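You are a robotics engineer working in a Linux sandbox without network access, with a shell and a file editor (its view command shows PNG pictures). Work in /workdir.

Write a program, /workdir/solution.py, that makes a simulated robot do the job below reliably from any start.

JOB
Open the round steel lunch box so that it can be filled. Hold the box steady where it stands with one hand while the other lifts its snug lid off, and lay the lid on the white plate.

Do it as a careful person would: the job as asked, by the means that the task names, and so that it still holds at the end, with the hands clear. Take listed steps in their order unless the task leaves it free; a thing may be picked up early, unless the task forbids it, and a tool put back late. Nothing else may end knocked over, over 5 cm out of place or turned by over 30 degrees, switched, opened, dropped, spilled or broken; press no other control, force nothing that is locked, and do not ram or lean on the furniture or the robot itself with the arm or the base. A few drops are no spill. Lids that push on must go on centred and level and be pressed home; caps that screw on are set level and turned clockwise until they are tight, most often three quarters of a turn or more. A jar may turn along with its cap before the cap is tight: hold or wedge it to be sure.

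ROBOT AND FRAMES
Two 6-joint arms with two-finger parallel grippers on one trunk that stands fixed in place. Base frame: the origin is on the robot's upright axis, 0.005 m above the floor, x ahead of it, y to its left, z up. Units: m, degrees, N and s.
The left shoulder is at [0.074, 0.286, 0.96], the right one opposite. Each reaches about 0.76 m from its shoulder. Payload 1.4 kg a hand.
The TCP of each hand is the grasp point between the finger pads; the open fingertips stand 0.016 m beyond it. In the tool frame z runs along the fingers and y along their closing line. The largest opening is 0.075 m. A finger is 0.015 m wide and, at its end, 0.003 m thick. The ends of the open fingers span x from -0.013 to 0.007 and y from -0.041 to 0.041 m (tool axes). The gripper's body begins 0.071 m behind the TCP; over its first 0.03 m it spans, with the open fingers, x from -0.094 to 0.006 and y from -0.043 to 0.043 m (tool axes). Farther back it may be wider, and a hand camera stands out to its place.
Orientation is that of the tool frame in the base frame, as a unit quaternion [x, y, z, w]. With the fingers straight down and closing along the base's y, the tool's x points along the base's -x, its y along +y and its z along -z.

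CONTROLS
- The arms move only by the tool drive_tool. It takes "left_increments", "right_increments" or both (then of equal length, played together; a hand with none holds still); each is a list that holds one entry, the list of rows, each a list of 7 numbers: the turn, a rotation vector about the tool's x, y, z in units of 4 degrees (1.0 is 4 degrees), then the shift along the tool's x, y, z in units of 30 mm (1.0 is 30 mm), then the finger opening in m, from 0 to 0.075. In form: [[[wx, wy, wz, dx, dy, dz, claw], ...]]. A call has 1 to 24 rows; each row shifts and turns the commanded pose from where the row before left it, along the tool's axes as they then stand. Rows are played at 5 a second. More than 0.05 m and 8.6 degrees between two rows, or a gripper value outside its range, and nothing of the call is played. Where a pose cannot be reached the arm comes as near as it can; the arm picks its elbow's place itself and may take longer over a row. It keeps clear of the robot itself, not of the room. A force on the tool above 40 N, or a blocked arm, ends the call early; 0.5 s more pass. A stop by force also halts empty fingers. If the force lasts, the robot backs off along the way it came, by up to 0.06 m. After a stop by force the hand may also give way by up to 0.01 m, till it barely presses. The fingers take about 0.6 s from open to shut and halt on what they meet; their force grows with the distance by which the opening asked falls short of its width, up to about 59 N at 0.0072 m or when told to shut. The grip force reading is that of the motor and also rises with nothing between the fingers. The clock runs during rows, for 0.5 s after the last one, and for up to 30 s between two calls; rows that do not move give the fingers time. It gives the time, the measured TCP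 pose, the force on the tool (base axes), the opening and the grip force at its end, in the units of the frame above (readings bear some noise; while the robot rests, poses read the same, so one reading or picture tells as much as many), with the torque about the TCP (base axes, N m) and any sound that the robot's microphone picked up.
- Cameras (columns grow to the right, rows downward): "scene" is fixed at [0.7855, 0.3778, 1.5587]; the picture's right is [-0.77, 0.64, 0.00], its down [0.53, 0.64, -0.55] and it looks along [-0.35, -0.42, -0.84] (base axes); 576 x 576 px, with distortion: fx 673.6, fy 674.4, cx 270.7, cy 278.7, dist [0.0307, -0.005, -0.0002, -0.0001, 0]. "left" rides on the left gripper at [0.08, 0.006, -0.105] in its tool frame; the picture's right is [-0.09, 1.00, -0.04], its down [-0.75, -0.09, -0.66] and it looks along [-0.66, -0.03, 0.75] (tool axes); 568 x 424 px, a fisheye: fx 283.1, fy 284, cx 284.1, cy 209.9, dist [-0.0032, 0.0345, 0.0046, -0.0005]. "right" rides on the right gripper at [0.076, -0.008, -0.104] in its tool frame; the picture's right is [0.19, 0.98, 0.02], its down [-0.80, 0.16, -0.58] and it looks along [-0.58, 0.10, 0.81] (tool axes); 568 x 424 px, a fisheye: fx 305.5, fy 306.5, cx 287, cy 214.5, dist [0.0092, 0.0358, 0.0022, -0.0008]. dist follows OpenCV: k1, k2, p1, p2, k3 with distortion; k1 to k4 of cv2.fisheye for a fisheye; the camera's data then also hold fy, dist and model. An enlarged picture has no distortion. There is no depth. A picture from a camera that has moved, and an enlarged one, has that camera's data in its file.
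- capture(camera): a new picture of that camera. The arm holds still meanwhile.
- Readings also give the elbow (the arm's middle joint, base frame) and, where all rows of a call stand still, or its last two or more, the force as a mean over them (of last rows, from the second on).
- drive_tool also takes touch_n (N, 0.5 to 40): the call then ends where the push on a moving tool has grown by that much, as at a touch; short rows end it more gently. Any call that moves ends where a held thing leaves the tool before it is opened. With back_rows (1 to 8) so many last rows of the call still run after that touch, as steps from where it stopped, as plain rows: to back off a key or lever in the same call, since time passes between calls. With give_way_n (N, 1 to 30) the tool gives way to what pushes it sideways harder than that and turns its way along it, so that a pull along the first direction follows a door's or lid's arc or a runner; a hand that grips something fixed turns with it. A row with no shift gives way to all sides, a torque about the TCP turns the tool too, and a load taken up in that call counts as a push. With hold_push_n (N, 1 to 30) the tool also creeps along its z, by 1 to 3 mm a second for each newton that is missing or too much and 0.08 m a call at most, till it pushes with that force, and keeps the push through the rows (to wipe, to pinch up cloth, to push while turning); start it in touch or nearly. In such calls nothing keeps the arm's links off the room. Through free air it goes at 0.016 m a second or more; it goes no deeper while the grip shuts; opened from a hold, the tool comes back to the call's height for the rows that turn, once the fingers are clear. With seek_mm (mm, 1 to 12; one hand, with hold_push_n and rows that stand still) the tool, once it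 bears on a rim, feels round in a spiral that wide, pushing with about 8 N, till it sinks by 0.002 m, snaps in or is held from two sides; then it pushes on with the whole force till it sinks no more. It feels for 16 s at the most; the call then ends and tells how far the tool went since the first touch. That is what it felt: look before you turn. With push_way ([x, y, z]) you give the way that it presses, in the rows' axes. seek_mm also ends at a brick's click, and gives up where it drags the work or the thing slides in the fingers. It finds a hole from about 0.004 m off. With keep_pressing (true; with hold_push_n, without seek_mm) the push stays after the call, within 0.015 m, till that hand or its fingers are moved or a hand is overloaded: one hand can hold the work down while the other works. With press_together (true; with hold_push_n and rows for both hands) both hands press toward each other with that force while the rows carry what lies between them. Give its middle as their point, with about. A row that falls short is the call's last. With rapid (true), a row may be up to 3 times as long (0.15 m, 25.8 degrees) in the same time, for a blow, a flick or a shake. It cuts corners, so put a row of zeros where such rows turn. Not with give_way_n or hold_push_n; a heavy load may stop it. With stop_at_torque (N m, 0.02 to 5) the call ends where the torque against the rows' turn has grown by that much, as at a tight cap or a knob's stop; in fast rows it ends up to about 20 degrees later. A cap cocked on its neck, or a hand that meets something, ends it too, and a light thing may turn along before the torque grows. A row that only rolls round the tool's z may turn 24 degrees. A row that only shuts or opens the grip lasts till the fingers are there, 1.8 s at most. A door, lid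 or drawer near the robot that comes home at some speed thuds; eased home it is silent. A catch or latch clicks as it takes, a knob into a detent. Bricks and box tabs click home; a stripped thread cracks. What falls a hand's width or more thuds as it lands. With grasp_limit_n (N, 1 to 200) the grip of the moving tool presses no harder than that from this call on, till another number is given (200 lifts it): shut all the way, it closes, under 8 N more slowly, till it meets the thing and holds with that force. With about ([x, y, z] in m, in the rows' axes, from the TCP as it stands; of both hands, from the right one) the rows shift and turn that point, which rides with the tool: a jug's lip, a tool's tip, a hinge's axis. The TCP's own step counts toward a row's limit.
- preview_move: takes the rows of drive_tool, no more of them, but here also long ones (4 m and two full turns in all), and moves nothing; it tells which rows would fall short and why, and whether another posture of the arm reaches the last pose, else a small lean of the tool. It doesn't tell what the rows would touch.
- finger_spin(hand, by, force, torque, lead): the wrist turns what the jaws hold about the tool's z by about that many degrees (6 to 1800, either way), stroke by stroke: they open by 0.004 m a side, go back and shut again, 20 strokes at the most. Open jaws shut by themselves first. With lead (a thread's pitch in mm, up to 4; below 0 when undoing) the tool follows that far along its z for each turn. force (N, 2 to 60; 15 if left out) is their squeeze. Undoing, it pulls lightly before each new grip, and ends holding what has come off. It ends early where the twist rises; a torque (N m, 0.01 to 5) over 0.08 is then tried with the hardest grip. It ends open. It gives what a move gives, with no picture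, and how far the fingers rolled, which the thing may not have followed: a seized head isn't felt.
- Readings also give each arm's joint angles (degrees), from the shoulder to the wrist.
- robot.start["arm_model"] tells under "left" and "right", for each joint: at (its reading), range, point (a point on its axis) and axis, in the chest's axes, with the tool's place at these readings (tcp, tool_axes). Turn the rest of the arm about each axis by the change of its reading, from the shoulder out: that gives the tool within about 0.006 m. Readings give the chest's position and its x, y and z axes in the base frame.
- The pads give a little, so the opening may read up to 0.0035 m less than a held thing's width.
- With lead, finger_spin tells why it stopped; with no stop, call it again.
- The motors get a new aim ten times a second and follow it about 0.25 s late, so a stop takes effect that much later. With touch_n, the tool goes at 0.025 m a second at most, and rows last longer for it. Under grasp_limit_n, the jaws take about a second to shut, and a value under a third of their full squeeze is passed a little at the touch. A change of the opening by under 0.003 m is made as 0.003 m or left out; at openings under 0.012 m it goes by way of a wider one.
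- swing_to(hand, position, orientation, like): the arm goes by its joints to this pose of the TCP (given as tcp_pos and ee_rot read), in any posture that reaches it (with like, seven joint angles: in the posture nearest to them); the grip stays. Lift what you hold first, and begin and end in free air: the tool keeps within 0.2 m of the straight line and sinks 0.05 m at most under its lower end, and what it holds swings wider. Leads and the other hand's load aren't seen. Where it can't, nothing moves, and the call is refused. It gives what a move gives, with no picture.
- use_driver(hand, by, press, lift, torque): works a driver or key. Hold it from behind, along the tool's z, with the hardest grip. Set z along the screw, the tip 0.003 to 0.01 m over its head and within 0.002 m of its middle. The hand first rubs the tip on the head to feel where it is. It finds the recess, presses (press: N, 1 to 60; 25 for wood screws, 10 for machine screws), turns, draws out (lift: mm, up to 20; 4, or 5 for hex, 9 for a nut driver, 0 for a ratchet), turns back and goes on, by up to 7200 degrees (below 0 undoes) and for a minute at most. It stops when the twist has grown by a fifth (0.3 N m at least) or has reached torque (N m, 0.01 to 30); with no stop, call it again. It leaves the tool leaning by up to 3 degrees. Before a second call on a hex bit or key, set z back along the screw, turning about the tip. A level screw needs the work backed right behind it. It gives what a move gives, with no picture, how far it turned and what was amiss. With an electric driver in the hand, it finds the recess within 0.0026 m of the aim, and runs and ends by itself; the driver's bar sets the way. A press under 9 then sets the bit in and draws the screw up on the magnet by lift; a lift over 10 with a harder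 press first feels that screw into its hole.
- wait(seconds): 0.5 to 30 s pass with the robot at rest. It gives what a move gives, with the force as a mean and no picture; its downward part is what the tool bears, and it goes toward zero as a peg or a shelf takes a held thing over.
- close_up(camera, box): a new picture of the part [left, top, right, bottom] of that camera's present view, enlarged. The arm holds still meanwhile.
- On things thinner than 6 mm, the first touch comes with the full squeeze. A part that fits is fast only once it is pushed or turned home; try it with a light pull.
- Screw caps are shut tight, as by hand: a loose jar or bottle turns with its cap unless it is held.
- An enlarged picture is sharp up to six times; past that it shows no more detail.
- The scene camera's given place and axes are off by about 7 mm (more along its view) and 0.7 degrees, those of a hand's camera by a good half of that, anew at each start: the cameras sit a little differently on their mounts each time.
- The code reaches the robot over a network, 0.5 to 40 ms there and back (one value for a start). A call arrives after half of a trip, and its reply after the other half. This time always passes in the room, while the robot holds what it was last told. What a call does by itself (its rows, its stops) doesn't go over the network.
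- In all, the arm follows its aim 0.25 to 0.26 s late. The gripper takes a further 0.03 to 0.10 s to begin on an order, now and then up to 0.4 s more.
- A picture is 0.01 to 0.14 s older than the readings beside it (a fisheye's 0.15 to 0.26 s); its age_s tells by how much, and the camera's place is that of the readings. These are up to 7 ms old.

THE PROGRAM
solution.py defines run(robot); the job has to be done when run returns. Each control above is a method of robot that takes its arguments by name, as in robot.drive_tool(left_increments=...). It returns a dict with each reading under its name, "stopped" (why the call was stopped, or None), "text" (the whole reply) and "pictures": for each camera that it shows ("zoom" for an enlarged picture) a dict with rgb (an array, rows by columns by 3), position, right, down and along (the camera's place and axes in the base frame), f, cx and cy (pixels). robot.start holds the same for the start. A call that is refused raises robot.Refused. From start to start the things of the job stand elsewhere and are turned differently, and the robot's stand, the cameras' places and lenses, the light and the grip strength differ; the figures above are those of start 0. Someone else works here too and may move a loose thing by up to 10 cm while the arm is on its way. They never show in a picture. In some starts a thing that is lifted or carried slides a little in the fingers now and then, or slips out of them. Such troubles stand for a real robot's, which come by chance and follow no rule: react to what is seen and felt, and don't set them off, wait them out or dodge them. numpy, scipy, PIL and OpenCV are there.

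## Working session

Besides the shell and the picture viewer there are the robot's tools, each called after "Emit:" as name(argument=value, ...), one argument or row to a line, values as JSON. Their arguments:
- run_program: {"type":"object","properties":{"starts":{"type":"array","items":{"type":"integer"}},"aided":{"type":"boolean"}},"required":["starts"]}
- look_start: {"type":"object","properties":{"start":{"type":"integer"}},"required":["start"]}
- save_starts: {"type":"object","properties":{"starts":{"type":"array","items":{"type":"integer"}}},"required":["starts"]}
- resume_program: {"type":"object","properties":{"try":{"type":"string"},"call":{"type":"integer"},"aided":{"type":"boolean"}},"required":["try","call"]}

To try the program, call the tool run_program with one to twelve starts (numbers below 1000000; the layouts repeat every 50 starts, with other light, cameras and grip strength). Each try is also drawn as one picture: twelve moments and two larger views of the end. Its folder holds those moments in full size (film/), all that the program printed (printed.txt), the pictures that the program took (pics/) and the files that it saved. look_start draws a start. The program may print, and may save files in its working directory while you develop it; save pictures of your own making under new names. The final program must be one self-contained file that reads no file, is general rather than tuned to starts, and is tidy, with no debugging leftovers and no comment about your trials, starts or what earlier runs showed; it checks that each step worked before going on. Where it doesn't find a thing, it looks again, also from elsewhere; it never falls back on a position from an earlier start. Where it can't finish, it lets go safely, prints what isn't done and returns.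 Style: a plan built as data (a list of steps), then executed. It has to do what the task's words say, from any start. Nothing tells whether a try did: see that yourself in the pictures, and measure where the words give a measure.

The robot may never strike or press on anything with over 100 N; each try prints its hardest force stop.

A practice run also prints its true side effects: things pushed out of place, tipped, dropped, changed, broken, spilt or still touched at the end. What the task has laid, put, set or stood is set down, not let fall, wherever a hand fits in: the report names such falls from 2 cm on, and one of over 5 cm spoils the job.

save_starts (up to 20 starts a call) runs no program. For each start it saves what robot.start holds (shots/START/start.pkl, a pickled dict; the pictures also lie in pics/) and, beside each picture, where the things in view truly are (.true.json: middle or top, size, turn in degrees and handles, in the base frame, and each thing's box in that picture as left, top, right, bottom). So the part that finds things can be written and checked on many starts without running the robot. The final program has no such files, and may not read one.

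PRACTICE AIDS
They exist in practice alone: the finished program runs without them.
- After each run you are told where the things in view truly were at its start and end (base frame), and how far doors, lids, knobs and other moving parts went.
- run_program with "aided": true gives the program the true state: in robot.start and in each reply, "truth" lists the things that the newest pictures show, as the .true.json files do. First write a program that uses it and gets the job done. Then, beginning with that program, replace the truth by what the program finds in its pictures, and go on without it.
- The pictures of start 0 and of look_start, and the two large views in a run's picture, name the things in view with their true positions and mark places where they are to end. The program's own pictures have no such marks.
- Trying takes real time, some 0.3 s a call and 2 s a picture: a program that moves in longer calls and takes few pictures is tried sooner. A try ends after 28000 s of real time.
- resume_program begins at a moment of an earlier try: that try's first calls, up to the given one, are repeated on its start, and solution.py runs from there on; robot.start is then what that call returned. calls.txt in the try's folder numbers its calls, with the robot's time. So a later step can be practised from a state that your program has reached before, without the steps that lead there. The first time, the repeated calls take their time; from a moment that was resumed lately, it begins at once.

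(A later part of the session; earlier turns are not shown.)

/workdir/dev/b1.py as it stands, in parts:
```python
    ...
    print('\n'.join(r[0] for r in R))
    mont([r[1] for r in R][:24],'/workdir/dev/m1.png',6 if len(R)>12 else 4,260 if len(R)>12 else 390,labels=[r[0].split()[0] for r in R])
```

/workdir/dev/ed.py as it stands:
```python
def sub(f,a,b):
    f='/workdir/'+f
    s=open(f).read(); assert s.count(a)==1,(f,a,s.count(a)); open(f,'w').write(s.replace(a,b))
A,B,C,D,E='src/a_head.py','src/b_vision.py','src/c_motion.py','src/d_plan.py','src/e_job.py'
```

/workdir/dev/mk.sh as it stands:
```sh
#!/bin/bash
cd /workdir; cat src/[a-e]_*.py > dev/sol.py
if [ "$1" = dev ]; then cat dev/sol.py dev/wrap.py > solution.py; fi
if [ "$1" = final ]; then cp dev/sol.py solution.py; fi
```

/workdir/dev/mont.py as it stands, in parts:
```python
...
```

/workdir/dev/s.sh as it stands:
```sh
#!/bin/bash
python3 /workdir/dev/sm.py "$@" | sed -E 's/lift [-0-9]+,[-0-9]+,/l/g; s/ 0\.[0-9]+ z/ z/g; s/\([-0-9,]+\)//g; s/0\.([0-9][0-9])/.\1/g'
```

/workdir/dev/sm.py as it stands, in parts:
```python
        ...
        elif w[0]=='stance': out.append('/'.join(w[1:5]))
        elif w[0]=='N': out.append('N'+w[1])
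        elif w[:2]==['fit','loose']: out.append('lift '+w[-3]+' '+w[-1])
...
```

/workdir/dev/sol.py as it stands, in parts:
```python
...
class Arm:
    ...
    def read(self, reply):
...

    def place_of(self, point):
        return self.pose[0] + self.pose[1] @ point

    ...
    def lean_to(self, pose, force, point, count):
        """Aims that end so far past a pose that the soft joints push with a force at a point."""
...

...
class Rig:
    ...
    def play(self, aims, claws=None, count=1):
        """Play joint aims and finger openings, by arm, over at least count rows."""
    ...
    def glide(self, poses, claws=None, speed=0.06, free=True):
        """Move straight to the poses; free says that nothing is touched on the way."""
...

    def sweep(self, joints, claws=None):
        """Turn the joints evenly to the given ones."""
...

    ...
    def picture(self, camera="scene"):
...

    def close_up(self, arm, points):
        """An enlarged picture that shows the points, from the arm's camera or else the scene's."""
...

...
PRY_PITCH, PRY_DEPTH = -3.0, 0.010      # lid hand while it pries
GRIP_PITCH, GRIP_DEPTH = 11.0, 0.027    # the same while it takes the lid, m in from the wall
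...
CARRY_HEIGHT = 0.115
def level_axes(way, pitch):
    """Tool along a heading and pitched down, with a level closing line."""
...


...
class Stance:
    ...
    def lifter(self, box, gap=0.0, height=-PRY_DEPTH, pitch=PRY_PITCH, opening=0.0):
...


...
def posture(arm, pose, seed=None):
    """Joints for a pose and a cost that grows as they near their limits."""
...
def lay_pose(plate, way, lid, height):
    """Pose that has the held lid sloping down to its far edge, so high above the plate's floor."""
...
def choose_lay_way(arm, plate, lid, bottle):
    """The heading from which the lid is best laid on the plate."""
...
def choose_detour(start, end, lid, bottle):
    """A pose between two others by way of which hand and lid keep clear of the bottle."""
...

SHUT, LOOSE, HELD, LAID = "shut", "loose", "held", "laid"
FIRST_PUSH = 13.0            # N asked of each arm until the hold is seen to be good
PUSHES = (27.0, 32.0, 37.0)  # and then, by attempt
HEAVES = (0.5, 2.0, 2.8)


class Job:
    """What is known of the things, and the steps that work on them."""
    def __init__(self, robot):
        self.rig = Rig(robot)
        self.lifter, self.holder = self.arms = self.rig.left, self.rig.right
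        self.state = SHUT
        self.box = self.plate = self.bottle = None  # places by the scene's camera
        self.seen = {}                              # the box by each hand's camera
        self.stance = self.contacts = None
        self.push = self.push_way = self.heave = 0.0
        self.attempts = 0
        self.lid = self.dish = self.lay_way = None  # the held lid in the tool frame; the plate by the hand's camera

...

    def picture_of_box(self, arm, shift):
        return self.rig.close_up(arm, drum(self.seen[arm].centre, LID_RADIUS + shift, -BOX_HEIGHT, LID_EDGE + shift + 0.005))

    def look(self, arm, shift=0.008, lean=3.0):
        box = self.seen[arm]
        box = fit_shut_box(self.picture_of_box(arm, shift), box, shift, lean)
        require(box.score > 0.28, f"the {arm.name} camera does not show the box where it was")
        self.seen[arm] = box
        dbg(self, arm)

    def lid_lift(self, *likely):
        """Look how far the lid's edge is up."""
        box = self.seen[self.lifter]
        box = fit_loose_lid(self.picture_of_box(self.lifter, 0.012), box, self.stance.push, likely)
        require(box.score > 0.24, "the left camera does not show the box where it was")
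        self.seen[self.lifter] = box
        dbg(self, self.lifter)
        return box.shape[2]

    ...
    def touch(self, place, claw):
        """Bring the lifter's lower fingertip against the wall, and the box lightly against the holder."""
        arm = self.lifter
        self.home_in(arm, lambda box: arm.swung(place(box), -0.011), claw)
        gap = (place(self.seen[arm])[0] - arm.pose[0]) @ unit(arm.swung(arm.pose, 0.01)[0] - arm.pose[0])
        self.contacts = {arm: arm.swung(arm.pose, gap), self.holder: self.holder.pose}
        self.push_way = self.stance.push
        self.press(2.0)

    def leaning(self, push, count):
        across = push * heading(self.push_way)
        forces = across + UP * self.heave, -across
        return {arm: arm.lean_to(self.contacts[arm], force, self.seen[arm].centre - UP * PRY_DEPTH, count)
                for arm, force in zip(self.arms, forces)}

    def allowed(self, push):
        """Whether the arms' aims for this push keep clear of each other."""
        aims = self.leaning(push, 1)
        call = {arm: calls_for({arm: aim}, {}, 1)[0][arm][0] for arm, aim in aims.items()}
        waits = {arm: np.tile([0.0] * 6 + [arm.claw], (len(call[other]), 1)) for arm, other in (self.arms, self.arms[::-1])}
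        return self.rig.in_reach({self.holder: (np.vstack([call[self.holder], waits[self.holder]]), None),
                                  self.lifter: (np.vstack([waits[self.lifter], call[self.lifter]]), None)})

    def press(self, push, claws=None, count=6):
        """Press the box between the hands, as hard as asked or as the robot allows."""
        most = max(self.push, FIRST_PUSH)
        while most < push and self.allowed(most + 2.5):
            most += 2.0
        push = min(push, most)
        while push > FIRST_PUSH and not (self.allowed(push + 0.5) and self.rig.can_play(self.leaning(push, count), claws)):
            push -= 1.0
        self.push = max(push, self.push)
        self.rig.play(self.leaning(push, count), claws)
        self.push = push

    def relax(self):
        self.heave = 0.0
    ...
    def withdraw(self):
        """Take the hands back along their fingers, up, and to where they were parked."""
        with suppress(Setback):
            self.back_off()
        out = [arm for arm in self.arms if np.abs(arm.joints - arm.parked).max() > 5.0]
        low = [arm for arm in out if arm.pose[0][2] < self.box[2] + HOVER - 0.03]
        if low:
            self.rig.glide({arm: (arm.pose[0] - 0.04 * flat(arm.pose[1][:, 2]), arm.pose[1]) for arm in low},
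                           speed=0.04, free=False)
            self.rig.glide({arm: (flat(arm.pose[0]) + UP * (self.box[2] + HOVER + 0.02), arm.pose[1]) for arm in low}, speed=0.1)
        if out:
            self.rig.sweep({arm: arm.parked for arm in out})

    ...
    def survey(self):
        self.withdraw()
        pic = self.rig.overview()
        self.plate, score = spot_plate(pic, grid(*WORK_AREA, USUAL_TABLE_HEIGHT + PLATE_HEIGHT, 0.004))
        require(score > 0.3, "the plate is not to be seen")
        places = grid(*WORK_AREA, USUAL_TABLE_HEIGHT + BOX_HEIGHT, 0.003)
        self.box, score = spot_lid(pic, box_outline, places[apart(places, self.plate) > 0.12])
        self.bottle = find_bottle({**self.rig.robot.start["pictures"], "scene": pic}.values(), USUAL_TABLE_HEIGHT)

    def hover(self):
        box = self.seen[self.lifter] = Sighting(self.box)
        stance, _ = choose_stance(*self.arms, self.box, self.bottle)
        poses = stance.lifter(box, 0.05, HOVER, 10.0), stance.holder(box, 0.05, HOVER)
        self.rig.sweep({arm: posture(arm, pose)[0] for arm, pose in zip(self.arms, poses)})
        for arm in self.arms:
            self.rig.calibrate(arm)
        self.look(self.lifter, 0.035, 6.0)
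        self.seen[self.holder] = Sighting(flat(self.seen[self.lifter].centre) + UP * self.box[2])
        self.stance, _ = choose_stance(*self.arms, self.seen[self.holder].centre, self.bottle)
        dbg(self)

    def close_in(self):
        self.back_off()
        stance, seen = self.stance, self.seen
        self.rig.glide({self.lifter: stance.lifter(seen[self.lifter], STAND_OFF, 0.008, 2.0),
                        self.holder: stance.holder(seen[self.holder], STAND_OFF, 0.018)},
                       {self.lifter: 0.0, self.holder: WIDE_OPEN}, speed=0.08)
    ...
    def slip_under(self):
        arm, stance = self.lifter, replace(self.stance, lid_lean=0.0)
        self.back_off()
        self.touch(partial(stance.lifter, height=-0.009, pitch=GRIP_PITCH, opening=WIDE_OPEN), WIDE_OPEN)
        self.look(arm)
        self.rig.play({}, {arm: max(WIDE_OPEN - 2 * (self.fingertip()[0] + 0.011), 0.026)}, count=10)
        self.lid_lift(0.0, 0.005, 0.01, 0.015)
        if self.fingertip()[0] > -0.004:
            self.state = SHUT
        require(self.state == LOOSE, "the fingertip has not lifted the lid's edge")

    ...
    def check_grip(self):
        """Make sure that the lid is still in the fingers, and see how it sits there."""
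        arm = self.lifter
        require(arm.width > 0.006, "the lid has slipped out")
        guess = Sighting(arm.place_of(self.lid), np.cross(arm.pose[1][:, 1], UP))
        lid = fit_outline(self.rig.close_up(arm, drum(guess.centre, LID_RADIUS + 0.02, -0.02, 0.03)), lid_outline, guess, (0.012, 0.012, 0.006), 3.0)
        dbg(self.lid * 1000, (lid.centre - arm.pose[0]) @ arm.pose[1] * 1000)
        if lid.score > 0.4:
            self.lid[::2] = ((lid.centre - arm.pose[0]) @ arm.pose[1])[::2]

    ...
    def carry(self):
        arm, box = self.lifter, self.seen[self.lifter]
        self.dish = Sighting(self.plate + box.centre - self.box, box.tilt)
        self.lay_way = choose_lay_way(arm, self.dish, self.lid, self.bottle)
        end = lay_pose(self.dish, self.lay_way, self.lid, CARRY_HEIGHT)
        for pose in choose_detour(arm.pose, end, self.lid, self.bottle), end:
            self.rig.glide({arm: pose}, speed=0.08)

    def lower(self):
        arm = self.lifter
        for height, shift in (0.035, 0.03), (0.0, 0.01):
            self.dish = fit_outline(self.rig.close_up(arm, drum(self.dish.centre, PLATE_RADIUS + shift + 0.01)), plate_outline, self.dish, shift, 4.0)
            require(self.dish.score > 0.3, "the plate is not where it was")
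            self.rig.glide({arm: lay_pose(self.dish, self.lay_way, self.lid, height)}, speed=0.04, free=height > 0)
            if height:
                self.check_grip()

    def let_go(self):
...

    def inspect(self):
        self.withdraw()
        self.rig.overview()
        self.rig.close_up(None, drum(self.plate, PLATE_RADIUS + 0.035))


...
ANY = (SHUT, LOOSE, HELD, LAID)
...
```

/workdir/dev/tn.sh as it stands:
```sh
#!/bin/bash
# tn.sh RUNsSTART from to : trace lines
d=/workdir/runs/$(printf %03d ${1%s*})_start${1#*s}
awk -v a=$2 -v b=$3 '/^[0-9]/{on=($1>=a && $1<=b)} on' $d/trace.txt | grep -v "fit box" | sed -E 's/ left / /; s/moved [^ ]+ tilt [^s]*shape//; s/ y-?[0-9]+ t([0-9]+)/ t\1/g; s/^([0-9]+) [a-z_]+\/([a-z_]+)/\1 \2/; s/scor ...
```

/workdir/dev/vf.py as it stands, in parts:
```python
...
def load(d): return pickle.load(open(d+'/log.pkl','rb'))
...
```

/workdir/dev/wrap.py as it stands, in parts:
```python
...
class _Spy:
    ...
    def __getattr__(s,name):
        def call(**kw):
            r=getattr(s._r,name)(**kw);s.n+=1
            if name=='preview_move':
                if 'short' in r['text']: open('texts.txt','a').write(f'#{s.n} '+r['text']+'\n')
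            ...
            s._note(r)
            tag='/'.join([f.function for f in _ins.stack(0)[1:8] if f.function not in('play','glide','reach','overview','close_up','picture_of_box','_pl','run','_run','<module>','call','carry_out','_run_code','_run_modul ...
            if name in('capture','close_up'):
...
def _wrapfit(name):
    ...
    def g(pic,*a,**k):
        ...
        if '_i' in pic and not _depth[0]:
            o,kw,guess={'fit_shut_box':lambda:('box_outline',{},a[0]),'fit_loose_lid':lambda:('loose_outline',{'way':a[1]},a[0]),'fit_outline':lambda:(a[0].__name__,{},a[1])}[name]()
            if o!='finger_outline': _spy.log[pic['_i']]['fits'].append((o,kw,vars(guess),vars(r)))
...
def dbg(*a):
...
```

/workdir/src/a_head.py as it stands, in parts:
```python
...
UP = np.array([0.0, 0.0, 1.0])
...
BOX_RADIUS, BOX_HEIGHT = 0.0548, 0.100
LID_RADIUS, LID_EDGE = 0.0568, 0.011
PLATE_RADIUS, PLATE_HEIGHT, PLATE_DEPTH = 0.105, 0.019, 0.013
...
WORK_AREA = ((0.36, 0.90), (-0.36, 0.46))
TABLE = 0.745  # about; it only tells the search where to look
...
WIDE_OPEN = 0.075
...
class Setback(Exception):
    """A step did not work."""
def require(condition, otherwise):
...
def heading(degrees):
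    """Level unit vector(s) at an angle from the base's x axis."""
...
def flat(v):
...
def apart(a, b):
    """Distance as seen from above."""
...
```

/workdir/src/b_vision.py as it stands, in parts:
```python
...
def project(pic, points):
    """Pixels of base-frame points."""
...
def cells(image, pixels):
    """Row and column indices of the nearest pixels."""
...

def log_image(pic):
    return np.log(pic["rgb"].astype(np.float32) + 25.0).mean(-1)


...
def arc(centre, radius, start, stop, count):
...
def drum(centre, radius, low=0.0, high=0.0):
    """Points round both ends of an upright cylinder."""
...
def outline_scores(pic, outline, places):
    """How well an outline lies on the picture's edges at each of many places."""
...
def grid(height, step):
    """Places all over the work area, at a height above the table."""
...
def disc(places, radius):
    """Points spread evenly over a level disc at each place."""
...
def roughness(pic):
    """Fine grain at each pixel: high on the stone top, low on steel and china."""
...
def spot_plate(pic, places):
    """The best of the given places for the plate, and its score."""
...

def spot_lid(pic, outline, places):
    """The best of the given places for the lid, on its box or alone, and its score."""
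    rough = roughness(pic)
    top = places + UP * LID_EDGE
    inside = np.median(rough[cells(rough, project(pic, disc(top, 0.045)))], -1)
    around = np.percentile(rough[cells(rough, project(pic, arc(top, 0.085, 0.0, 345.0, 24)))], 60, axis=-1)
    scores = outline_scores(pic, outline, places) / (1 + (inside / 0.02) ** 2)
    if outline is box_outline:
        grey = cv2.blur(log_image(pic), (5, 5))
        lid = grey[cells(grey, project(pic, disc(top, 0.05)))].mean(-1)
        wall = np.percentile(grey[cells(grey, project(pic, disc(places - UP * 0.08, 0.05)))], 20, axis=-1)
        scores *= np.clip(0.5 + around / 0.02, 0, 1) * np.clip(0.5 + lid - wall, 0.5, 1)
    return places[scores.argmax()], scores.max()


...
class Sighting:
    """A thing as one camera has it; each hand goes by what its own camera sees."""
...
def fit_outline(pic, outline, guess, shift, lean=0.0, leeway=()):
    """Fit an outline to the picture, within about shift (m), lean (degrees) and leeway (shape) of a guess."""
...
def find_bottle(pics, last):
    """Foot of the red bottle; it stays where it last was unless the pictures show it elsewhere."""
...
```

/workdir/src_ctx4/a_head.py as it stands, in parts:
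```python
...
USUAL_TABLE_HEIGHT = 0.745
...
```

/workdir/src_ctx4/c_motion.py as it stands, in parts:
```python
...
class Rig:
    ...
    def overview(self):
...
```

```bash
cd /workdir && python3 - <<'EOF'
import sys
sys.path.insert(0,'/workdir/dev')
from ed import *
sub(E,'''SHUT, LOOSE, HELD, LAID = "shut", "loose", "held", "laid"
FIRST_PUSH = 13.0            # N asked of each arm until the hold is seen to be good
PUSHES = (27.0, 32.0, 37.0)  # and then, by attempt
HEAVES = (0.5, 2.0, 2.8)
''','''SHUT, LOOSE, HELD, LAID, LOST = ANY = (  # where the lid is
    "still fast on the box", "loose on the box", "in the left hand", "on the plate", "neither in hand nor on the plate")
FIRST_PUSH = 13.0            # N asked of each arm until the hold is seen to be good
PUSHES = (27.0, 32.0, 37.0)  # and then, by attempt
HEAVES = (0.5, 2.0, 2.8)     # N with which the lifter bears upward in each pry; more would tip the box
MOST_SETBACKS = 9
''')
sub(E,'''        self.box = self.plate = self.bottle = None  # places by the scene's camera
        self.seen = {}                              # the box by each hand's camera
        self.stance = self.contacts = None
''','''        self.box = self.plate = None                # places by the scene's camera
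        self.bottle = np.array([2.0, 0.0, TABLE])   # out of the way until it is seen
        self.seen = {}                              # the box by each hand's camera
        self.lifter_error = np.zeros(3)             # the lifter's sighting less the scene's
        self.lid_shift = np.zeros(3)                # of the loose lid on the box
        self.stance = self.contacts = None
''')
sub(E,'''    def picture_of_box(self, arm, shift):''','''    def outlooks(self):
        """Pictures of the table, each from another place."""
        yield self.rig.picture()
        for arm in self.holder, self.lifter:
            self.rig.sweep({arm: posture(arm, (arm.pose[0] + [0.08, 0.0, 0.08], level_axes(0.0, 65.0)), arm.joints)[0]})
            pic = self.rig.picture(arm.name)
            self.rig.sweep({arm: arm.parked})
            yield pic

    def search(self, spot, places, name):
        for pic in self.outlooks():
            place, score = spot(pic, places)
            dbg(name, place, score)
            if score > 0.29:
                return place
        raise Setback(f"the {name} is not to be seen")

    def track_bottle(self):
        self.bottle = find_bottle(map(self.rig.picture, ("scene", "left", "right")), self.bottle)
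        dbg('bottle', self.bottle)

    def picture_of_box(self, arm, shift):''')
sub(E,"box, shift, lean)\n        require(box.score > 0.28","box, shift, lean, self.lid_shift)\n        require(box.score > 0.28")
sub(E,"self.stance.push, likely)","self.stance.push, likely, self.lid_shift)")
sub(E,'''        across = push * heading(self.push_way)
        forces = across + UP * self.heave, -across
        return {arm: arm.lean_to(self.contacts[arm], force, self.seen[arm].centre - UP * PRY_DEPTH, count)
                for arm, force in zip(self.arms, forces)}
''','''        """Aims that press along a chord of the box, from the lifter's fingertip to between the holder's."""
        out = np.clip(self.push_way, self.stance.hold_way - 210.0, self.stance.hold_way - 150.0)
        point = BOX_RADIUS * heading(out) - UP * PRY_DEPTH
        across = push * heading((self.push_way + out) / 2)
        return {arm: arm.lean_to(self.contacts[arm], force, self.seen[arm].centre + point, count)
                for arm, force in zip(self.arms, (across + UP * self.heave, -across))}
''')
sub(E,'''        out = [arm for arm in self.arms if np.abs(arm.joints - arm.parked).max() > 5.0]
''','''        out = [arm for arm in self.arms if not arm.is_parked()]
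''')
sub(C,'''    def place_of(self, point):''','''    def is_parked(self):
        return np.abs(self.joints - self.parked).max() < 5.0

    def place_of(self, point):''')
sub(E,'''        self.withdraw()
        pic = self.rig.overview()
        self.plate, score = spot_plate(pic, grid(*WORK_AREA, USUAL_TABLE_HEIGHT + PLATE_HEIGHT, 0.004))
        require(score > 0.3, "the plate is not to be seen")
        places = grid(*WORK_AREA, USUAL_TABLE_HEIGHT + BOX_HEIGHT, 0.003)
        self.box, score = spot_lid(pic, box_outline, places[apart(places, self.plate) > 0.12])
        self.bottle = find_bottle({**self.rig.robot.start["pictures"], "scene": pic}.values(), USUAL_TABLE_HEIGHT)
''','''        self.withdraw()
        if self.state == HELD and not self.has_lid():
            self.state = LOST
        self.track_bottle()
        self.plate = self.search(spot_plate, grid(PLATE_HEIGHT, 0.004), "plate")
        if self.state in (SHUT, LOOSE):
            places = grid(BOX_HEIGHT, 0.003)
            self.box = self.search(spot_box, places[apart(places, self.plate) > 0.12], "box")

    def find_lid(self):
        """See whether the lid lies on the plate, or else how it lies on the box."""
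        self.state = LOST
        places = grid(PLATE_HEIGHT - PLATE_DEPTH, 0.003)
        guess, score = spot_lid(self.rig.picture(), places[apart(places, self.plate) < PLATE_RADIUS - LID_RADIUS + 0.01])
        lid = fit_outline(self.rig.close_up(None, drum(guess, LID_RADIUS + 0.02)), lid_outline, Sighting(guess), 0.008)
        dbg('onplate', score, lid.score, lid.centre - self.plate)
        if lid.score > 0.4:
            self.state = LAID
            return
        pic = self.rig.close_up(None, drum(self.box, 2 * LID_RADIUS, -0.06))
        box = fit_outline(pic, partial(loose_outline, way=0.0), Sighting(self.box, shape=np.zeros(3)), 0.025, 0.0, (0.025, 0.025, 0.0))
        dbg('onbox', box.score, box.shape)
        require(box.score > 0.3, "the lid is neither on the plate nor on the box")
        self.state, self.lid_shift = LOOSE, flat(box.shape)
''')
sub(B,'''def spot_lid(pic, outline, places):
    """The best of the given places for the lid, on its box or alone, and its score."""
    rough = roughness(pic)
    top = places + UP * LID_EDGE
    inside = np.median(rough[cells(rough, project(pic, disc(top, 0.045)))], -1)
    around = np.percentile(rough[cells(rough, project(pic, arc(top, 0.085, 0.0, 345.0, 24)))], 60, axis=-1)
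    scores = outline_scores(pic, outline, places) / (1 + (inside / 0.02) ** 2)
    if outline is box_outline:
        grey = cv2.blur(log_image(pic), (5, 5))
        lid = grey[cells(grey, project(pic, disc(top, 0.05)))].mean(-1)
        wall = np.percentile(grey[cells(grey, project(pic, disc(places - UP * 0.08, 0.05)))], 20, axis=-1)
        scores *= np.clip(0.5 + around / 0.02, 0, 1) * np.clip(0.5 + lid - wall, 0.5, 1)
    return places[scores.argmax()], scores.max()
''','''def spot_lid(pic, places, outline=lid_outline, weights=1.0):
    """The best of the given places for the smooth lid, and its score."""
    grain = np.median(values_at(pic, roughness(pic), disc(places + UP * LID_EDGE, 0.045)), -1)
    scores = weights * outline_scores(pic, outline, places) / (1 + (grain / 0.02) ** 2)
    return places[scores.argmax()], scores.max()


def spot_box(pic, places):
    """The same for the covered box: a bright lid over a darker wall, with stone around it."""
    grey, top = cv2.blur(log_image(pic), (5, 5)), places + UP * LID_EDGE
    around = np.percentile(values_at(pic, roughness(pic), arc(top, 0.085, 0.0, 345.0, 24)), 60, axis=-1)
    lid = values_at(pic, grey, disc(top, 0.05)).mean(-1)
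    wall = np.percentile(values_at(pic, grey, disc(places - UP * 0.08, 0.05)), 20, axis=-1)
    return spot_lid(pic, places, box_outline, np.clip(0.5 + around / 0.02, 0, 1) * np.clip(0.5 + lid - wall, 0.5, 1))
''')
sub(B,'''def log_image(pic):''','''def values_at(pic, image, points):
    return image[cells(image, project(pic, points))]


def log_image(pic):''')
sub(E,'''        self.rig.sweep({arm: posture(arm, pose)[0] for arm, pose in zip(self.arms, poses)})
''','''        self.rig.sweep({arm: posture(arm, pose)[0] for arm, pose in zip(self.arms, poses)},
                       dict.fromkeys(self.arms, WIDE_OPEN))
''')
sub(E,'''        self.look(self.lifter, 0.035, 6.0)
''','''        self.look(self.lifter, 0.035, 6.0)
        self.track_bottle()
''')
sub(E,'''        arm, stance = self.lifter, replace(self.stance, lid_lean=0.0)
        self.rig.glide({arm: stance.lifter(self.seen[arm], -GRIP_DEPTH, 0.011, GRIP_PITCH, arm.claw)}, speed=0.02, free=False)
        self.rig.play({}, {arm: 0.0}, count=8)
        require(0.007 < arm.width < 0.018, "the lid is not between the fingers")
        self.state = HELD
        self.lid = (self.seen[arm].centre + heading(stance.push) * 0.006 - arm.pose[0]) @ arm.pose[1]
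        self.lid[1] = arm.width / 2 + 0.001
''','''        arm, stance, box = self.lifter, replace(self.stance, lid_lean=0.0), self.seen[self.lifter]
        self.rig.glide({arm: stance.lifter(box, -GRIP_DEPTH, 0.011, GRIP_PITCH, arm.claw)}, speed=0.02, free=False)
        self.rig.play({}, {arm: 0.0}, count=8)
        if not self.has_lid():
            self.rig.play({}, {arm: 0.03}, count=5)
            raise Setback("the lid is not between the fingers")
        self.state, self.contacts, self.lifter_error = HELD, None, box.centre - self.box
        self.lid = (box.centre + self.lid_shift + heading(stance.push) * 0.006 - arm.pose[0]) @ arm.pose[1]
        self.lid[1] = arm.width / 2 + 0.001

    def has_lid(self):
        return 0.01 < self.lifter.width < 0.016
''')
sub(E,'''        require(arm.width > 0.006, "the lid has slipped out")
''','''        require(self.has_lid(), "the lid has slipped out")
''')
sub(E,'''        arm, box = self.lifter, self.seen[self.lifter]
        self.dish = Sighting(self.plate + box.centre - self.box, box.tilt)
        self.lay_way = choose_lay_way(arm, self.dish, self.lid, self.bottle)
        end = lay_pose(self.dish, self.lay_way, self.lid, CARRY_HEIGHT)
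        for pose in choose_detour(arm.pose, end, self.lid, self.bottle), end:
            self.rig.glide({arm: pose}, speed=0.08)

    def lower(self):
        arm = self.lifter
        for height, shift in (0.035, 0.03), (0.0, 0.01):
            self.dish = fit_outline(self.rig.close_up(arm, drum(self.dish.centre, PLATE_RADIUS + shift + 0.01)), plate_outline, self.dish, shift, 4.0)
            require(self.dish.score > 0.3, "the plate is not where it was")
            self.rig.glide({arm: lay_pose(self.dish, self.lay_way, self.lid, height)}, speed=0.04, free=height > 0)
            if height:
                self.check_grip()
''','''        arm = self.lifter
        self.track_bottle()
        self.dish = Sighting(self.plate + self.lifter_error, self.seen[arm].tilt)
        self.lay_way = choose_lay_way(arm, self.dish, self.lid, self.bottle)
        end = lay_pose(self.dish, self.lay_way, self.lid, CARRY_HEIGHT)
        if arm.is_parked():
            self.rig.sweep({arm: posture(arm, end)[0]})
        else:
            for pose in choose_detour(arm.pose, end, self.lid, self.bottle), end:
                self.rig.glide({arm: pose}, speed=0.08)
        require(self.look_at_plate(0.03), "the left camera does not show the plate where it was")

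    def look_at_plate(self, shift):
        """Take the plate's place from the lifter's camera, if that shows it well."""
        pic = self.rig.close_up(self.lifter, drum(self.dish.centre, PLATE_RADIUS + shift + 0.01))
        dish = fit_outline(pic, plate_outline, self.dish, shift, 4.0)
        if dish.score > 0.38:
            self.dish = dish
        return self.dish is dish

    def check_plate(self):
        score = outline_scores(self.rig.picture(), plate_outline, self.plate)
        dbg('stays', score)
        require(score > 0.2, "the plate is no longer where it was")

    def lower(self):
        arm = self.lifter
        self.rig.glide({arm: lay_pose(self.dish, self.lay_way, self.lid, 0.035)}, speed=0.04)
        self.check_grip()
        self.check_plate()
        self.look_at_plate(0.01)
        self.rig.glide({arm: lay_pose(self.dish, self.lay_way, self.lid, 0.0)}, speed=0.04, free=False)
        self.check_plate()
''')
s=open('/workdir/'+E).read()
i=s.index('    def inspect(self):')
s=s[:i]+'''    def give_up(self):
        """Set down what is held, take the hands away and tell what isn't done."""
        for actions in (self.set_down, self.let_go) if self.state == HELD else (), (self.withdraw,):
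            with suppress(Setback, self.rig.robot.Refused):
                for action in actions:
                    action()
        print(f"Not done: the lid has not been seen to lie on the plate; as far as is known it is {self.state}.")


@dataclass
class Step:
    name: str
    action: object
    states: tuple      # where the lid is when this step is needed
    fallback: object   # the action to go back to if it fails


PLAN = [
    Step("find the box and the plate", Job.survey, ANY, Job.survey),
    Step("find the lid", Job.find_lid, (LOOSE, LOST, LAID), Job.survey),
    Step("bring the hands over the box", Job.hover, (SHUT, LOOSE), Job.survey),
    Step("put the hands on both sides of the box", Job.close_in, (SHUT, LOOSE), Job.survey),
    Step("hold the box", Job.hold, (SHUT,), Job.close_in),
    Step("pry the lid loose", Job.pry, (SHUT,), Job.close_in),
    Step("get a finger under the lid", Job.slip_under, (LOOSE,), Job.close_in),
    Step("grip the lid", Job.grip, (LOOSE,), Job.survey),
    Step("lift the lid off", Job.lift, (HELD,), Job.survey),
    Step("carry the lid to the plate", Job.carry, (HELD,), Job.survey),
    Step("lower the lid on to the plate", Job.lower, (HELD,), Job.survey),
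    Step("let go of the lid", Job.let_go, (HELD,), Job.survey),
    Step("take the hands away", Job.survey, (LAID,), Job.survey),
    Step("see that the lid lies on the plate", Job.find_lid, (LAID,), Job.survey),
]


def run(robot):
    job = Job(robot)
    actions = [step.action for step in PLAN]
    index = setbacks = 0
    while index < len(PLAN) and setbacks < MOST_SETBACKS:
        step = PLAN[index]
        try:
            if job.state in step.states:
                step.action(job)
            index += 1
        except (Setback, robot.Refused) as why:
            print(f"Could not {step.name}: {why}")
            setbacks += 1
            index = actions.index(step.fallback)
    if index == len(PLAN) and job.state == LAID:
        print("Done: the box is open and its lid lies on the plate.")
    else:
        job.give_up()
'''
open('/workdir/'+E,'w').write(s)
sub('dev/wrap.py',"'fit_outline':lambda:(a[0].__name__,{},a[1])}","'fit_outline':lambda:(getattr(a[0],'func',a[0]).__name__,getattr(a[0],'keywords',{}),a[1])}")
sub('dev/wrap.py',"'fit_shut_box':lambda:('box_outline',{},a[0])","'fit_shut_box':lambda:('box_outline',{'lid_shift':a[3]},a[0])")
sub('dev/wrap.py',"'overview',","'picture','follow','outlooks','find_bottle',")
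sub('dev/sm.py',"        elif w[0]=='N':","        elif w[0]=='bottle': out.append('B'+','.join('%.0f'%(float(x)*100) for x in re.findall(r'-?[\\d.]+',l)[:2]))\n        elif w[0] in('stays','onplate','onbox'): out.append(w[0][:4]+'%.2f'%float(w[1])+('/%.2f'%float(w[2]) if w[0]=='onplate' else ''))\n        elif w[0]=='N':")
EOF
bash dev/mk.sh dev; python3 -c "import solution"
```

```text
(no output)
```

Emit:
run_program(
  starts=[161,155,171,176,172,150,151,153,154,157,158,160],
)

```text
start 161: the program ran to its end; ended at 547 s after 582 calls; force stops 0; side effects: none; picture: runs/036_start161/film.png
truly, at the start (base frame, m): steel lunch box middle [0.717, -0.053, 0.799], turned 0.0 degrees; snack plate middle [0.614, 0.139, 0.759], turned -4.0 degrees
truly, at the end (base frame, m): steel lunch box middle [0.718, -0.047, 0.799], turned 0.0 degrees; snack plate middle [0.614, 0.139, 0.759], turned -4.0 degrees
Could not grip the lid: the lid is not between the fingers
Could not grip the lid: the lid is not between the fingers
Could not grip the lid: the lid is not between the fingers
Could not put the hands on both sides of the box: the right camera does not show the box where it was
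Could not grip the lid: the lid is not between the fingers
Could not grip the lid: the lid is not between the fingers
Could not grip the lid: the lid is not between the fingers
Could not grip the lid: the lid is not between the fingers
Could not get a finger under the lid: the left hand does not get to its place by the box
Not done: the lid has not been seen to lie on the plate; as far as is known it is loose on the box.

start 155: the program ran to its end; ended at 96 s after 122 calls; force stops 0; side effects: none; picture: runs/036_start155/film.png
truly, at the start (base frame, m): steel lunch box middle [0.705, -0.054, 0.805], turned 76.0 degrees; snack plate middle [0.565, 0.212, 0.764], turned 2.0 degrees; lunch box lid middle [0.705, -0.054, 0.863], turned 76.0 degrees
truly, at the end (base frame, m): steel lunch box middle [0.711, -0.053, 0.805], turned 88.0 degrees; snack plate middle [0.565, 0.212, 0.764], turned 2.0 degrees; lunch box lid middle [0.56, 0.208, 0.766], turned 100.0 degrees
Not done: the lid has not been seen to lie on the plate; as far as is known it is loose on the box.

start 171: the program ran to its end; ended at 98 s after 124 calls; force stops 0; side effects: none; picture: runs/036_start171/film.png
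truly, at the start (base frame, m): steel lunch box middle [0.576, -0.021, 0.789], turned 79.0 degrees; snack plate middle [0.585, 0.207, 0.748], turned -1.0 degrees; lunch box lid middle [0.576, -0.021, 0.847], turned 79.0 degrees
truly, at the end (base frame, m): steel lunch box middle [0.573, -0.021, 0.789], turned 71.0 degrees; snack plate middle [0.585, 0.207, 0.748], turned -1.0 degrees; lunch box lid middle [0.583, 0.207, 0.75], turned 108.0 degrees
Done: the box is open and its lid lies on the plate.

start 176: the program ran to its end; ended at 97 s after 130 calls; force stops 0; side effects: none; picture: runs/036_start176/film.png
truly, at the start (base frame, m): steel lunch box middle [0.662, 0.012, 0.796], turned 103.0 degrees; snack plate middle [0.573, 0.247, 0.755], turned 0.0 degrees; lunch box lid middle [0.662, 0.012, 0.854], turned 103.0 degrees
truly, at the end (base frame, m): steel lunch box middle [0.664, 0.013, 0.796], turned 105.0 degrees; snack plate middle [0.573, 0.247, 0.755], turned 0.0 degrees; lunch box lid middle [0.567, 0.245, 0.757], turned 142.0 degrees
Not done: the lid has not been seen to lie on the plate; as far as is known it is loose on the box.

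start 172: the program ran to its end; ended at 154 s after 197 calls; force stops 0; side effects: none; picture: runs/036_start172/film.png
truly, at the start (base frame, m): steel lunch box middle [0.688, -0.039, 0.791], turned 80.0 degrees; snack plate middle [0.506, 0.218, 0.75], turned 4.0 degrees; lunch box lid middle [0.688, -0.039, 0.849], turned 80.0 degrees; nozzle cap middle [0.726, 0.071, 0.928], turned -60.0 degrees
truly, at the end (base frame, m): steel lunch box middle [0.597, 0.008, 0.791], turned 34.0 degrees; snack plate middle [0.506, 0.218, 0.75], turned 4.0 degrees; lunch box lid middle [0.506, 0.218, 0.752], turned 54.0 degrees; nozzle cap middle [0.734, 0.075, 0.928], turned -63.0 degrees
Could not pry the lid loose: the left camera does not show the box where it was
Could not put the hands on both sides of the box: the right camera does not show the box where it was
Not done: the lid has not been seen to lie on the plate; as far as is known it is loose on the box.

start 150: the program ran to its end; ended at 88 s after 117 calls; force stops 0; side effects: none; picture: runs/036_start150/film.png
truly, at the start (base frame, m): steel lunch box middle [0.6, -0.083, 0.79], turned -58.0 degrees; snack plate middle [0.572, 0.115, 0.749], turned -5.0 degrees; lunch box lid middle [0.6, -0.083, 0.848], turned -58.0 degrees
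truly, at the end (base frame, m): steel lunch box middle [0.6, -0.083, 0.79], turned -59.0 degrees; snack plate middle [0.572, 0.115, 0.749], turned -5.0 degrees; lunch box lid middle [0.575, 0.115, 0.751], turned -15.0 degrees
Not done: the lid has not been seen to lie on the plate; as far as is known it is loose on the box.

start 151: the program ran to its end; ended at 98 s after 128 calls; force stops 0; side effects: none; picture: runs/036_start151/film.png
truly, at the start (base frame, m): steel lunch box middle [0.646, -0.147, 0.794], turned 0.0 degrees; snack plate middle [0.558, 0.131, 0.753], turned -5.0 degrees; lunch box lid middle [0.646, -0.147, 0.852], turned 0.0 degrees
truly, at the end (base frame, m): steel lunch box middle [0.646, -0.147, 0.794], turned 0.0 degrees; snack plate middle [0.558, 0.131, 0.753], turned -5.0 degrees; lunch box lid middle [0.56, 0.132, 0.755], turned 21.0 degrees
Not done: the lid has not been seen to lie on the plate; as far as is known it is loose on the box.

start 153: the program ran to its end; ended at 96 s after 126 calls; force stops 0; side effects: none; picture: runs/036_start153/film.png
truly, at the start (base frame, m): steel lunch box middle [0.62, -0.035, 0.791], turned -35.0 degrees; snack plate middle [0.53, 0.22, 0.75], turned -2.0 degrees; lunch box lid middle [0.62, -0.035, 0.849], turned -35.0 degrees
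truly, at the end (base frame, m): steel lunch box middle [0.621, -0.035, 0.791], turned -34.0 degrees; snack plate middle [0.53, 0.22, 0.75], turned -2.0 degrees; lunch box lid middle [0.531, 0.221, 0.752], turned -7.0 degrees
Done: the box is open and its lid lies on the plate.

start 154: the program ran to its end; ended at 93 s after 121 calls; force stops 0; side effects: none; picture: runs/036_start154/film.png
truly, at the start (base frame, m): steel lunch box middle [0.634, -0.073, 0.802], turned 73.0 degrees; snack plate middle [0.559, 0.134, 0.762], turned -5.0 degrees; lunch box lid middle [0.634, -0.073, 0.861], turned 73.0 degrees
truly, at the end (base frame, m): steel lunch box middle [0.634, -0.07, 0.802], turned 73.0 degrees; snack plate middle [0.559, 0.134, 0.762], turned -5.0 degrees; lunch box lid middle [0.557, 0.134, 0.764], turned 108.0 degrees
Not done: the lid has not been seen to lie on the plate; as far as is known it is loose on the box.

start 157: the program ran to its end; ended at 109 s after 181 calls; force stops 0; side effects: none; picture: runs/036_start157/film.png
truly, at the start (base frame, m): steel lunch box middle [0.533, 0.045, 0.804], turned 81.0 degrees; snack plate middle [0.491, 0.248, 0.763], turned 5.0 degrees; lunch box lid middle [0.533, 0.045, 0.862], turned 81.0 degrees
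truly, at the end (base frame, m): steel lunch box middle [0.532, 0.043, 0.804], turned 76.0 degrees; snack plate middle [0.491, 0.248, 0.763], turned 5.0 degrees; lunch box lid middle [0.493, 0.249, 0.765], turned 103.0 degrees
Could not see that the lid lies on the plate: the lid is neither on the plate nor on the box
Could not find the lid: the lid is neither on the plate nor on the box
Could not find the lid: the lid is neither on the plate nor on the box
Could not find the lid: the lid is neither on the plate nor on the box
Could not find the lid: the lid is neither on the plate nor on the box
Could not find the lid: the lid is neither on the plate nor on the box
Could not find the lid: the lid is neither on the plate nor on the box
Could not find the lid: the lid is neither on the plate nor on the box
Could not find the lid: the lid is neither on the plate nor on the box
Not done: the lid has not been seen to lie on the plate; as far as is known it is neither in hand nor on the plate.

start 158: the program ran to its end; ended at 101 s after 133 calls; force stops 0; side effects: none; picture: runs/036_start158/film.png
truly, at the start (base frame, m): steel lunch box middle [0.53, -0.096, 0.79], turned -163.0 degrees; snack plate middle [0.51, 0.142, 0.749], turned -4.0 degrees; lunch box lid middle [0.53, -0.096, 0.848], turned -163.0 degrees; nozzle cap middle [0.696, -0.027, 0.927], turned -55.0 degrees
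truly, at the end (base frame, m): steel lunch box middle [0.533, -0.099, 0.79], turned -156.0 degrees; snack plate middle [0.51, 0.142, 0.749], turned -4.0 degrees; lunch box lid middle [0.51, 0.139, 0.751], turned -120.0 degrees; nozzle cap middle [0.696, -0.027, 0.927], turned -55.0 degrees
Done: the box is open and its lid lies on the plate.

start 160: the program ran to its end; ended at 99 s after 129 calls; force stops 0; side effects: none; picture: runs/036_start160/film.png
truly, at the start (base frame, m): steel lunch box middle [0.548, -0.039, 0.792], turned -60.0 degrees; snack plate middle [0.579, 0.159, 0.751], turned -6.0 degrees; lunch box lid middle [0.548, -0.039, 0.85], turned -60.0 degrees
truly, at the end (base frame, m): steel lunch box middle [0.551, -0.039, 0.792], turned -62.0 degrees; snack plate middle [0.579, 0.159, 0.751], turned -6.0 degrees; lunch box lid middle [0.58, 0.157, 0.753], turned -17.0 degrees
Not done: the lid has not been seen to lie on the plate; as far as is known it is loose on the box.
```

```bash
cd /workdir && bash dev/s.sh 36 | cut -c1-520
```

```text
150: B84,-10 B83,-10 -90/-72/0/84 H z-10.7 a-89 p-4.1 N11/13 H z-10.7 a-89 p-3.9 N22/27 N22/27 l5 z-11.1 | S r56 z-7.8 l9 z8.2 L.51 B83,-10 P.67 L.55 stay.59 P.46 stay.62 B83,-10 L.32 onpl.55/.32 l0 .36 onbo.36 min .41
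151: B76,-6 B76,-6 -81/-59/0/74 H z-12.8 a-84 p-3.6 N13/13 H z-12.8 a-85 p-2.9 N17/27 N18/26 l8 z-12.5 | S r56 z-7.6 l12 z10.0 L.41 B76,-6 P.67 L.51 stay.73 P.53 stay.79 B76,-6 L.36 onpl.54/.36 l0 .36 onbo.36 min .42
153: B72,10 B74,9 -87/-69/0/82 H z-10.4 a-90 p-4.9 N10/13 H z-10.1 a-90 p-5.1 N24/27 H z-10.2 a-90 p-3.3 N22/27 N22/27 l5 z-11.3 | S r55 z-7.5 l14 z12.7 L.39 B73,10 P.73 L.56 stay.63 P.59 stay.68 B73,10 L.41 onpl.51/.41 min .34
154: B77,-1 B76,-3 -84/-66/0/80 H z-12.0 a-87 p-3.9 N13/13 H z-11.6 a-88 p-3.6 N21/27 N21/27 l6 z-11.8 | S r55 z-9.8 l8 z7.5 L.44 B76,-3 P.73 L.53 stay.73 P.46 stay.74 B78,-0 L.31 onpl.46/.31 l-0 .37 onbo.37 min .44
155: B74,4 B74,4 -75/-53/0/70 H z-11.5 a-69 p-0.4 N12/13 H z-11.6 a-66 p-0.7 N20/23 H z-11.6 a-67 p-3.0 N20/23 N15/23 l-1 z-12.1 | S r55 z-8.8 l15 z11.3 L.42 B74,4 P.52 L.56 stay.70 P.36 stay.73 B74,4 L.36 onpl.57/.36 l-0 .39 onbo.39 min .42
157: B75,7 B75,7 -87/-69/8/92 H z-8.7 a-89 p-3.0 N11/13 H z-8.8 a-90 p-3.5 N21/27 N22/27 l6 z-9.0 | S r55 z-7.3 l14 z11.0 L.48 B75,7 P.71 L.49 stay.75 P.47 stay.76 B75,7 L.35 onpl.51/.35 l-0 .26 onbo.26 B75,7 L.34 onpl.52/.34 l-0 .28 onbo.28 B75,7 L.34 onpl.52/.34 l0 .27 onbo.27 B75,7 L.31 onpl.51/.31 l-0 .27 onbo.27 B75,7 L.32 onpl.52/.32 l-0 .26 onbo.26 B75,7 L.31 onpl.52/.31 l-0 .27 onbo.27 B75,7 L.31 onpl.51/.31 l-0 .27 onbo.27 B75,7 L.34 onpl.51/.34 l-0 .27 onbo.27 B75,7 L.34 onpl.52/.34 l-0 .26 onbo.26 min .4
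158: B71,-2 B70,-2 -99/-81/0/78 H z-10.5 a-96 p-5.1 N12/13 H z-9.5 a-95 p-4.4 N23/27 H z-9.6 a-95 p-2.9 N23/27 N22/27 l4 z-11.5 | S r55 z-10.6 l9 z12.1 GRIP12.0 L.46 B70,-2 P.57 L.57 stay.67 P.56 stay.69 B70,-2 L.40 onpl.55/.40 min .41
160: B75,-8 B76,-6 -93/-75/0/84 H z-9.2 a-94 p-4.4 N11/13 H z-9.3 a-95 p-4.2 N22/27 H z-9.3 a-95 p-3.5 N23/27 N23/27 l5 z-10.3 | S r57 z-9.3 l7 z9.2 L.48 B76,-6 P.72 L.58 stay.75 P.48 stay.73 B76,-7 L.12 onpl.31/.12 l0 .36 onbo.36 min 0.4
161: B73,7 B76,6 -72/-50/8/66 H z-11.2 a-74 p-3.5 N7/13 H z-11.6 a-74 p-3.8 N23/23 N9/13 l3 z-15.5 | S r58 z-8.5 l7 z6.3 GRIP0.0 B73,7 L.09 onpl.31/.09 l0 .39 onbo.39 B76,6 -72/-50/0/66 | S r60 z-10.1 l0 z5.6 GRIP0.0 B73,7 L.09 onpl.31/.09 l0 .44 onbo.44 B76,6 -72/-50/8/66 | S r57 z-9.5 l-1 z8.6 GRIP0.0 B73,7 L.09 onpl.31/.09 l0 .43 onbo.43 B76,6 -72/-50/0/68 B73,7 L.09 onpl.31/.09 l-0 .40 onbo.40 B76,6 -72/-50/0/66 | S r54 z-7.2 l1 z14.2 GRIP0.0 B73,7 L.10 onpl.31/.10 l0 .41 onbo.41 B76,6 -72/-50/0/66 | S r62 z-3.
171: B78,3 B78,4 -90/-72/0/88 H z-10.8 a-95 p-4.3 N11/13 H z-10.7 a-98 p-3.7 N21/27 N22/27 l5 z-12.3 | S r54 z-10.2 l10 z7.9 L.50 B78,4 P.69 L.54 stay.77 P.53 stay.79 B78,3 L.41 onpl.56/.41 min .35
172: B72,7 B72,7 -75/-53/0/72 H z-9.0 a-79 p-3.2 N10/13 H z-8.7 a-82 p-3.1 N21/27 N16/26 l0 .14 B74,7 B74,7 -90/-72/0/88 H z-12.1 a-93 p-4.8 N11/13 H z-12.4 a-93 p-4.6 N22/27 H z-12.1 a-93 p-3.3 N22/27 N22/27 l5 z-12.3 | S r55 z-6.1 l6 z6.6 L.45 B74,7 P.74 L.47 stay.74 P.57 stay.78 B74,7 L.35 onpl.45/.35 l-0 .34 onbo.34 min .29
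176: B77,6 B78,10 -84/-66/0/76 H z-9.0 a-88 p-4.3 N12/13 H z-9.0 a-88 p-4.2 N22/27 H z-9.2 a-88 p-3.6 N23/27 N22/27 l5 z-8.6 | S r51 z-8.8 l7 z7.5 L.46 B78,10 P.72 L.56 stay.80 P.63 stay.77 B78,10 L.38 onpl.41/.38 l0 .34 onbo.34 min .32
```

```bash
cd /workdir && bash dev/tn.sh 36s172 40 90 R | cut -c1-190
```

```text
44 press L 656,12,846 F 8,20,-4 w0.0 g42 | R 663,-70,851 F 1,-23,-0 w75.1 g0 
46 hold L 659,13,846 F 5,21,-2 w0.0 g42 | R 663,-71,852 F 6,-22,1 w72.1 g19 
47 look PIC 17 | s0.53 r56 z-8.7 a-82 p-3.1 | N 21/27
52 press L 665,9,872 F 3,18,2 w13.1 g0 | R 595,-22,828 F 0,-17,1 w73.3 g6 | N 16/26
53 lid_lift PIC 18 | fit loose 672,-58,856  -2,-1,0 0.14
55 relax L 665,9,872 F 9,17,-2 w13.1 g0 | R 595,-22,828 F -5,-18,2 w73.3 g6 
57 press L 658,23,848 F -2,1,2 w13.3 g0 | R 665,-80,849 F 3,1,-2 w75.0 g0 
59 back_off L 654,43,845 F 6,-1,-4 w13.3 g0 | R 665,-80,849 F 3,1,-2 w75.0 g0 
61 close_in L 636,43,861 F 8,-1,-5 w0.0 g38 | R 656,-121,865 F 4,-0,-2 w75.0 g0 
62 look PIC 19 right | s0.31 r119 z-26.4 a70
63 look PIC 20 | s0.29 r76 z-2.4 a-72 p6.4
65 close_in L 636,43,860 F 5,-0,-4 w0.0 g38 | R 680,-59,881 F 9,0,-1 w75.0 g0 
66 look PIC 21 right 
68 withdraw L 611,75,858 F 4,-1,-5 w0.0 g38 | R 667,-95,880 F 9,2,-1 w75.0 g0 
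70 withdraw L 611,76,954 F 5,-2,-3 w0.0 g38 | R 666,-94,954 F -2,1,-2 w75.0 g0 
72 sweep L 472,36,940 F 4,-2,-1 w0.0 g38 | R 298,-143,996 F 2,0,0 w75.0 g0 
74 sweep L 309,121,1001 F 2,-0,-0 w0.0 g38 | R 298,-143,996 F 2,1,0 w75.0 g0 
75 track_bottle PIC 22 scene 
76 track_bottle PIC 23 
77 track_bottle PIC 24 right | bottle [0.735 0.07  0.745]
78 search PIC 25 scene | plate [0.504 0.216 0.764] 0.819295
79 search PIC 26 scene | box [0.594 0.009 0.845] 0.488862
81 sweep L 582,124,940 F -8,-0,2 w71.9 g0 | R 586,-96,923 F -13,1,-1 w75.0 g0 
83 sweep L 583,130,941 F -1,-0,2 w75.0 g0 | R 593,-99,920 F -13,2,-2 w75.0 g0 
84 calibrate PIC 27 | fit finger 4,-0,16   0.53
85 calibrate PIC 28 right | fit finger 4,-0,16   0.57
86 look PIC 29 | s0.53 r118 z55.8 a-85 p10.5
87 track_bottle PIC 30 scene 
88 track_bottle PIC 31 
89 track_bottle PIC 32 right | bottle [0.735 0.07  0.745] | stance -90 -72 0 88 bottle 735,70,745
```

```bash
cd /workdir && python3 dev/vf.py 3 420 36s172:17 36s172:18 36s172:19 2>&1 | tail -3; ls runs/036_start172/film; grep -c . runs/036_start172/texts.txt; head -c 900 runs/036_start172/texts.txt; bash dev/tn.sh 36s172 26 44 R | cut -c1-190; python3 - <<'EOF'
import pickle,numpy as np
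np.set_printoptions(precision=1,suppress=True,linewidth=160)
for n,a,q0,aims,q1,_ in pickle.load(open('/workdir/runs/036_start172/j.pkl','rb')):
    if 30<=n<=57: print(n,a[0],aims[-1],q1)
EOF
```

```text
00_0s.png
01_1s.png
02_25s.png
03_43s.png
04_60s.png
05_63s.png
06_85s.png
07_102s.png
08_121s.png
09_134s.png
10_153s.png
11_154s.png
2
#48 left hand would fall short: row 2 (row 2: the arm would meet the other arm; short by 0.017 m and 1.0 degrees; no clear posture reaches the last pose from here; it does with the tool turned by [14.0, 5.0, 0.0] degrees about the base axes)
#130 heard: pop
27 home_in L 664,33,843 F -10,2,7 w0.0 g41 | R 668,-86,850 F -3,-0,0 w75.0 g0 
28 look PIC 15 | s0.55 r64 z-8.8 a-82 p-3.0
30 press L 661,23,844 F -1,4,1 w0.0 g42 | R 668,-85,851 F 2,-2,1 w75.0 g0 
32 press L 659,18,845 F -4,12,2 w0.0 g42 | R 666,-78,850 F -10,-11,1 w75.0 g0 
33 look PIC 16 | s0.54 r56 z-9.0 a-79 p-3.2 | N 10/13
44 press L 656,12,846 F 8,20,-4 w0.0 g42 | R 663,-70,851 F 1,-23,-0 w75.1 g0 
30 l [ 13.5  85.   59.  -61.   49.4  94.7] [ 12.4  84.9  59.3 -61.   49.8  94.8]
30 r [  8.8  65.9  58.9  -2.9  30.6 -32.8] [  7.9  66.   58.5  -2.8  31.7 -32.8]
32 l [ 17.4  85.   58.4 -60.6  47.9  94.4] [ 12.9  85.1  58.9 -61.   50.   94.8]
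32 r [ 14.   65.8  59.3  -2.5  24.4 -32.4] [  8.6  66.   58.7  -2.8  31.7 -33.3]
44 l [ 22.8  84.2  58.4 -60.   45.2  94.1] [ 13.6  85.1  58.9 -61.6  50.1  94.9]
44 r [ 20.4  65.9  59.2  -2.4  17.2 -31.4] [  9.3  66.1  58.4  -2.9  31.5 -33. ]
52 l [ 22.6  81.5  60.2 -60.5  44.6  94.6] [ 14.1  82.   60.  -61.1  53.1  92.8]
52 r [ 19.8  65.8  59.1  -2.8  18.3 -31.8] [ 13.7  66.2  60.7   6.4  24.1 -31.1]
57 l [ 12.6  84.2  61.3 -61.   49.   95.1] [ 12.5  83.4  61.5 -61.4  50.   95.1]
57 r [  8.1  65.3  58.4  -3.5  31.5 -33.2] [  8.3  66.4  58.4  -3.1  30.9 -33.1]
```

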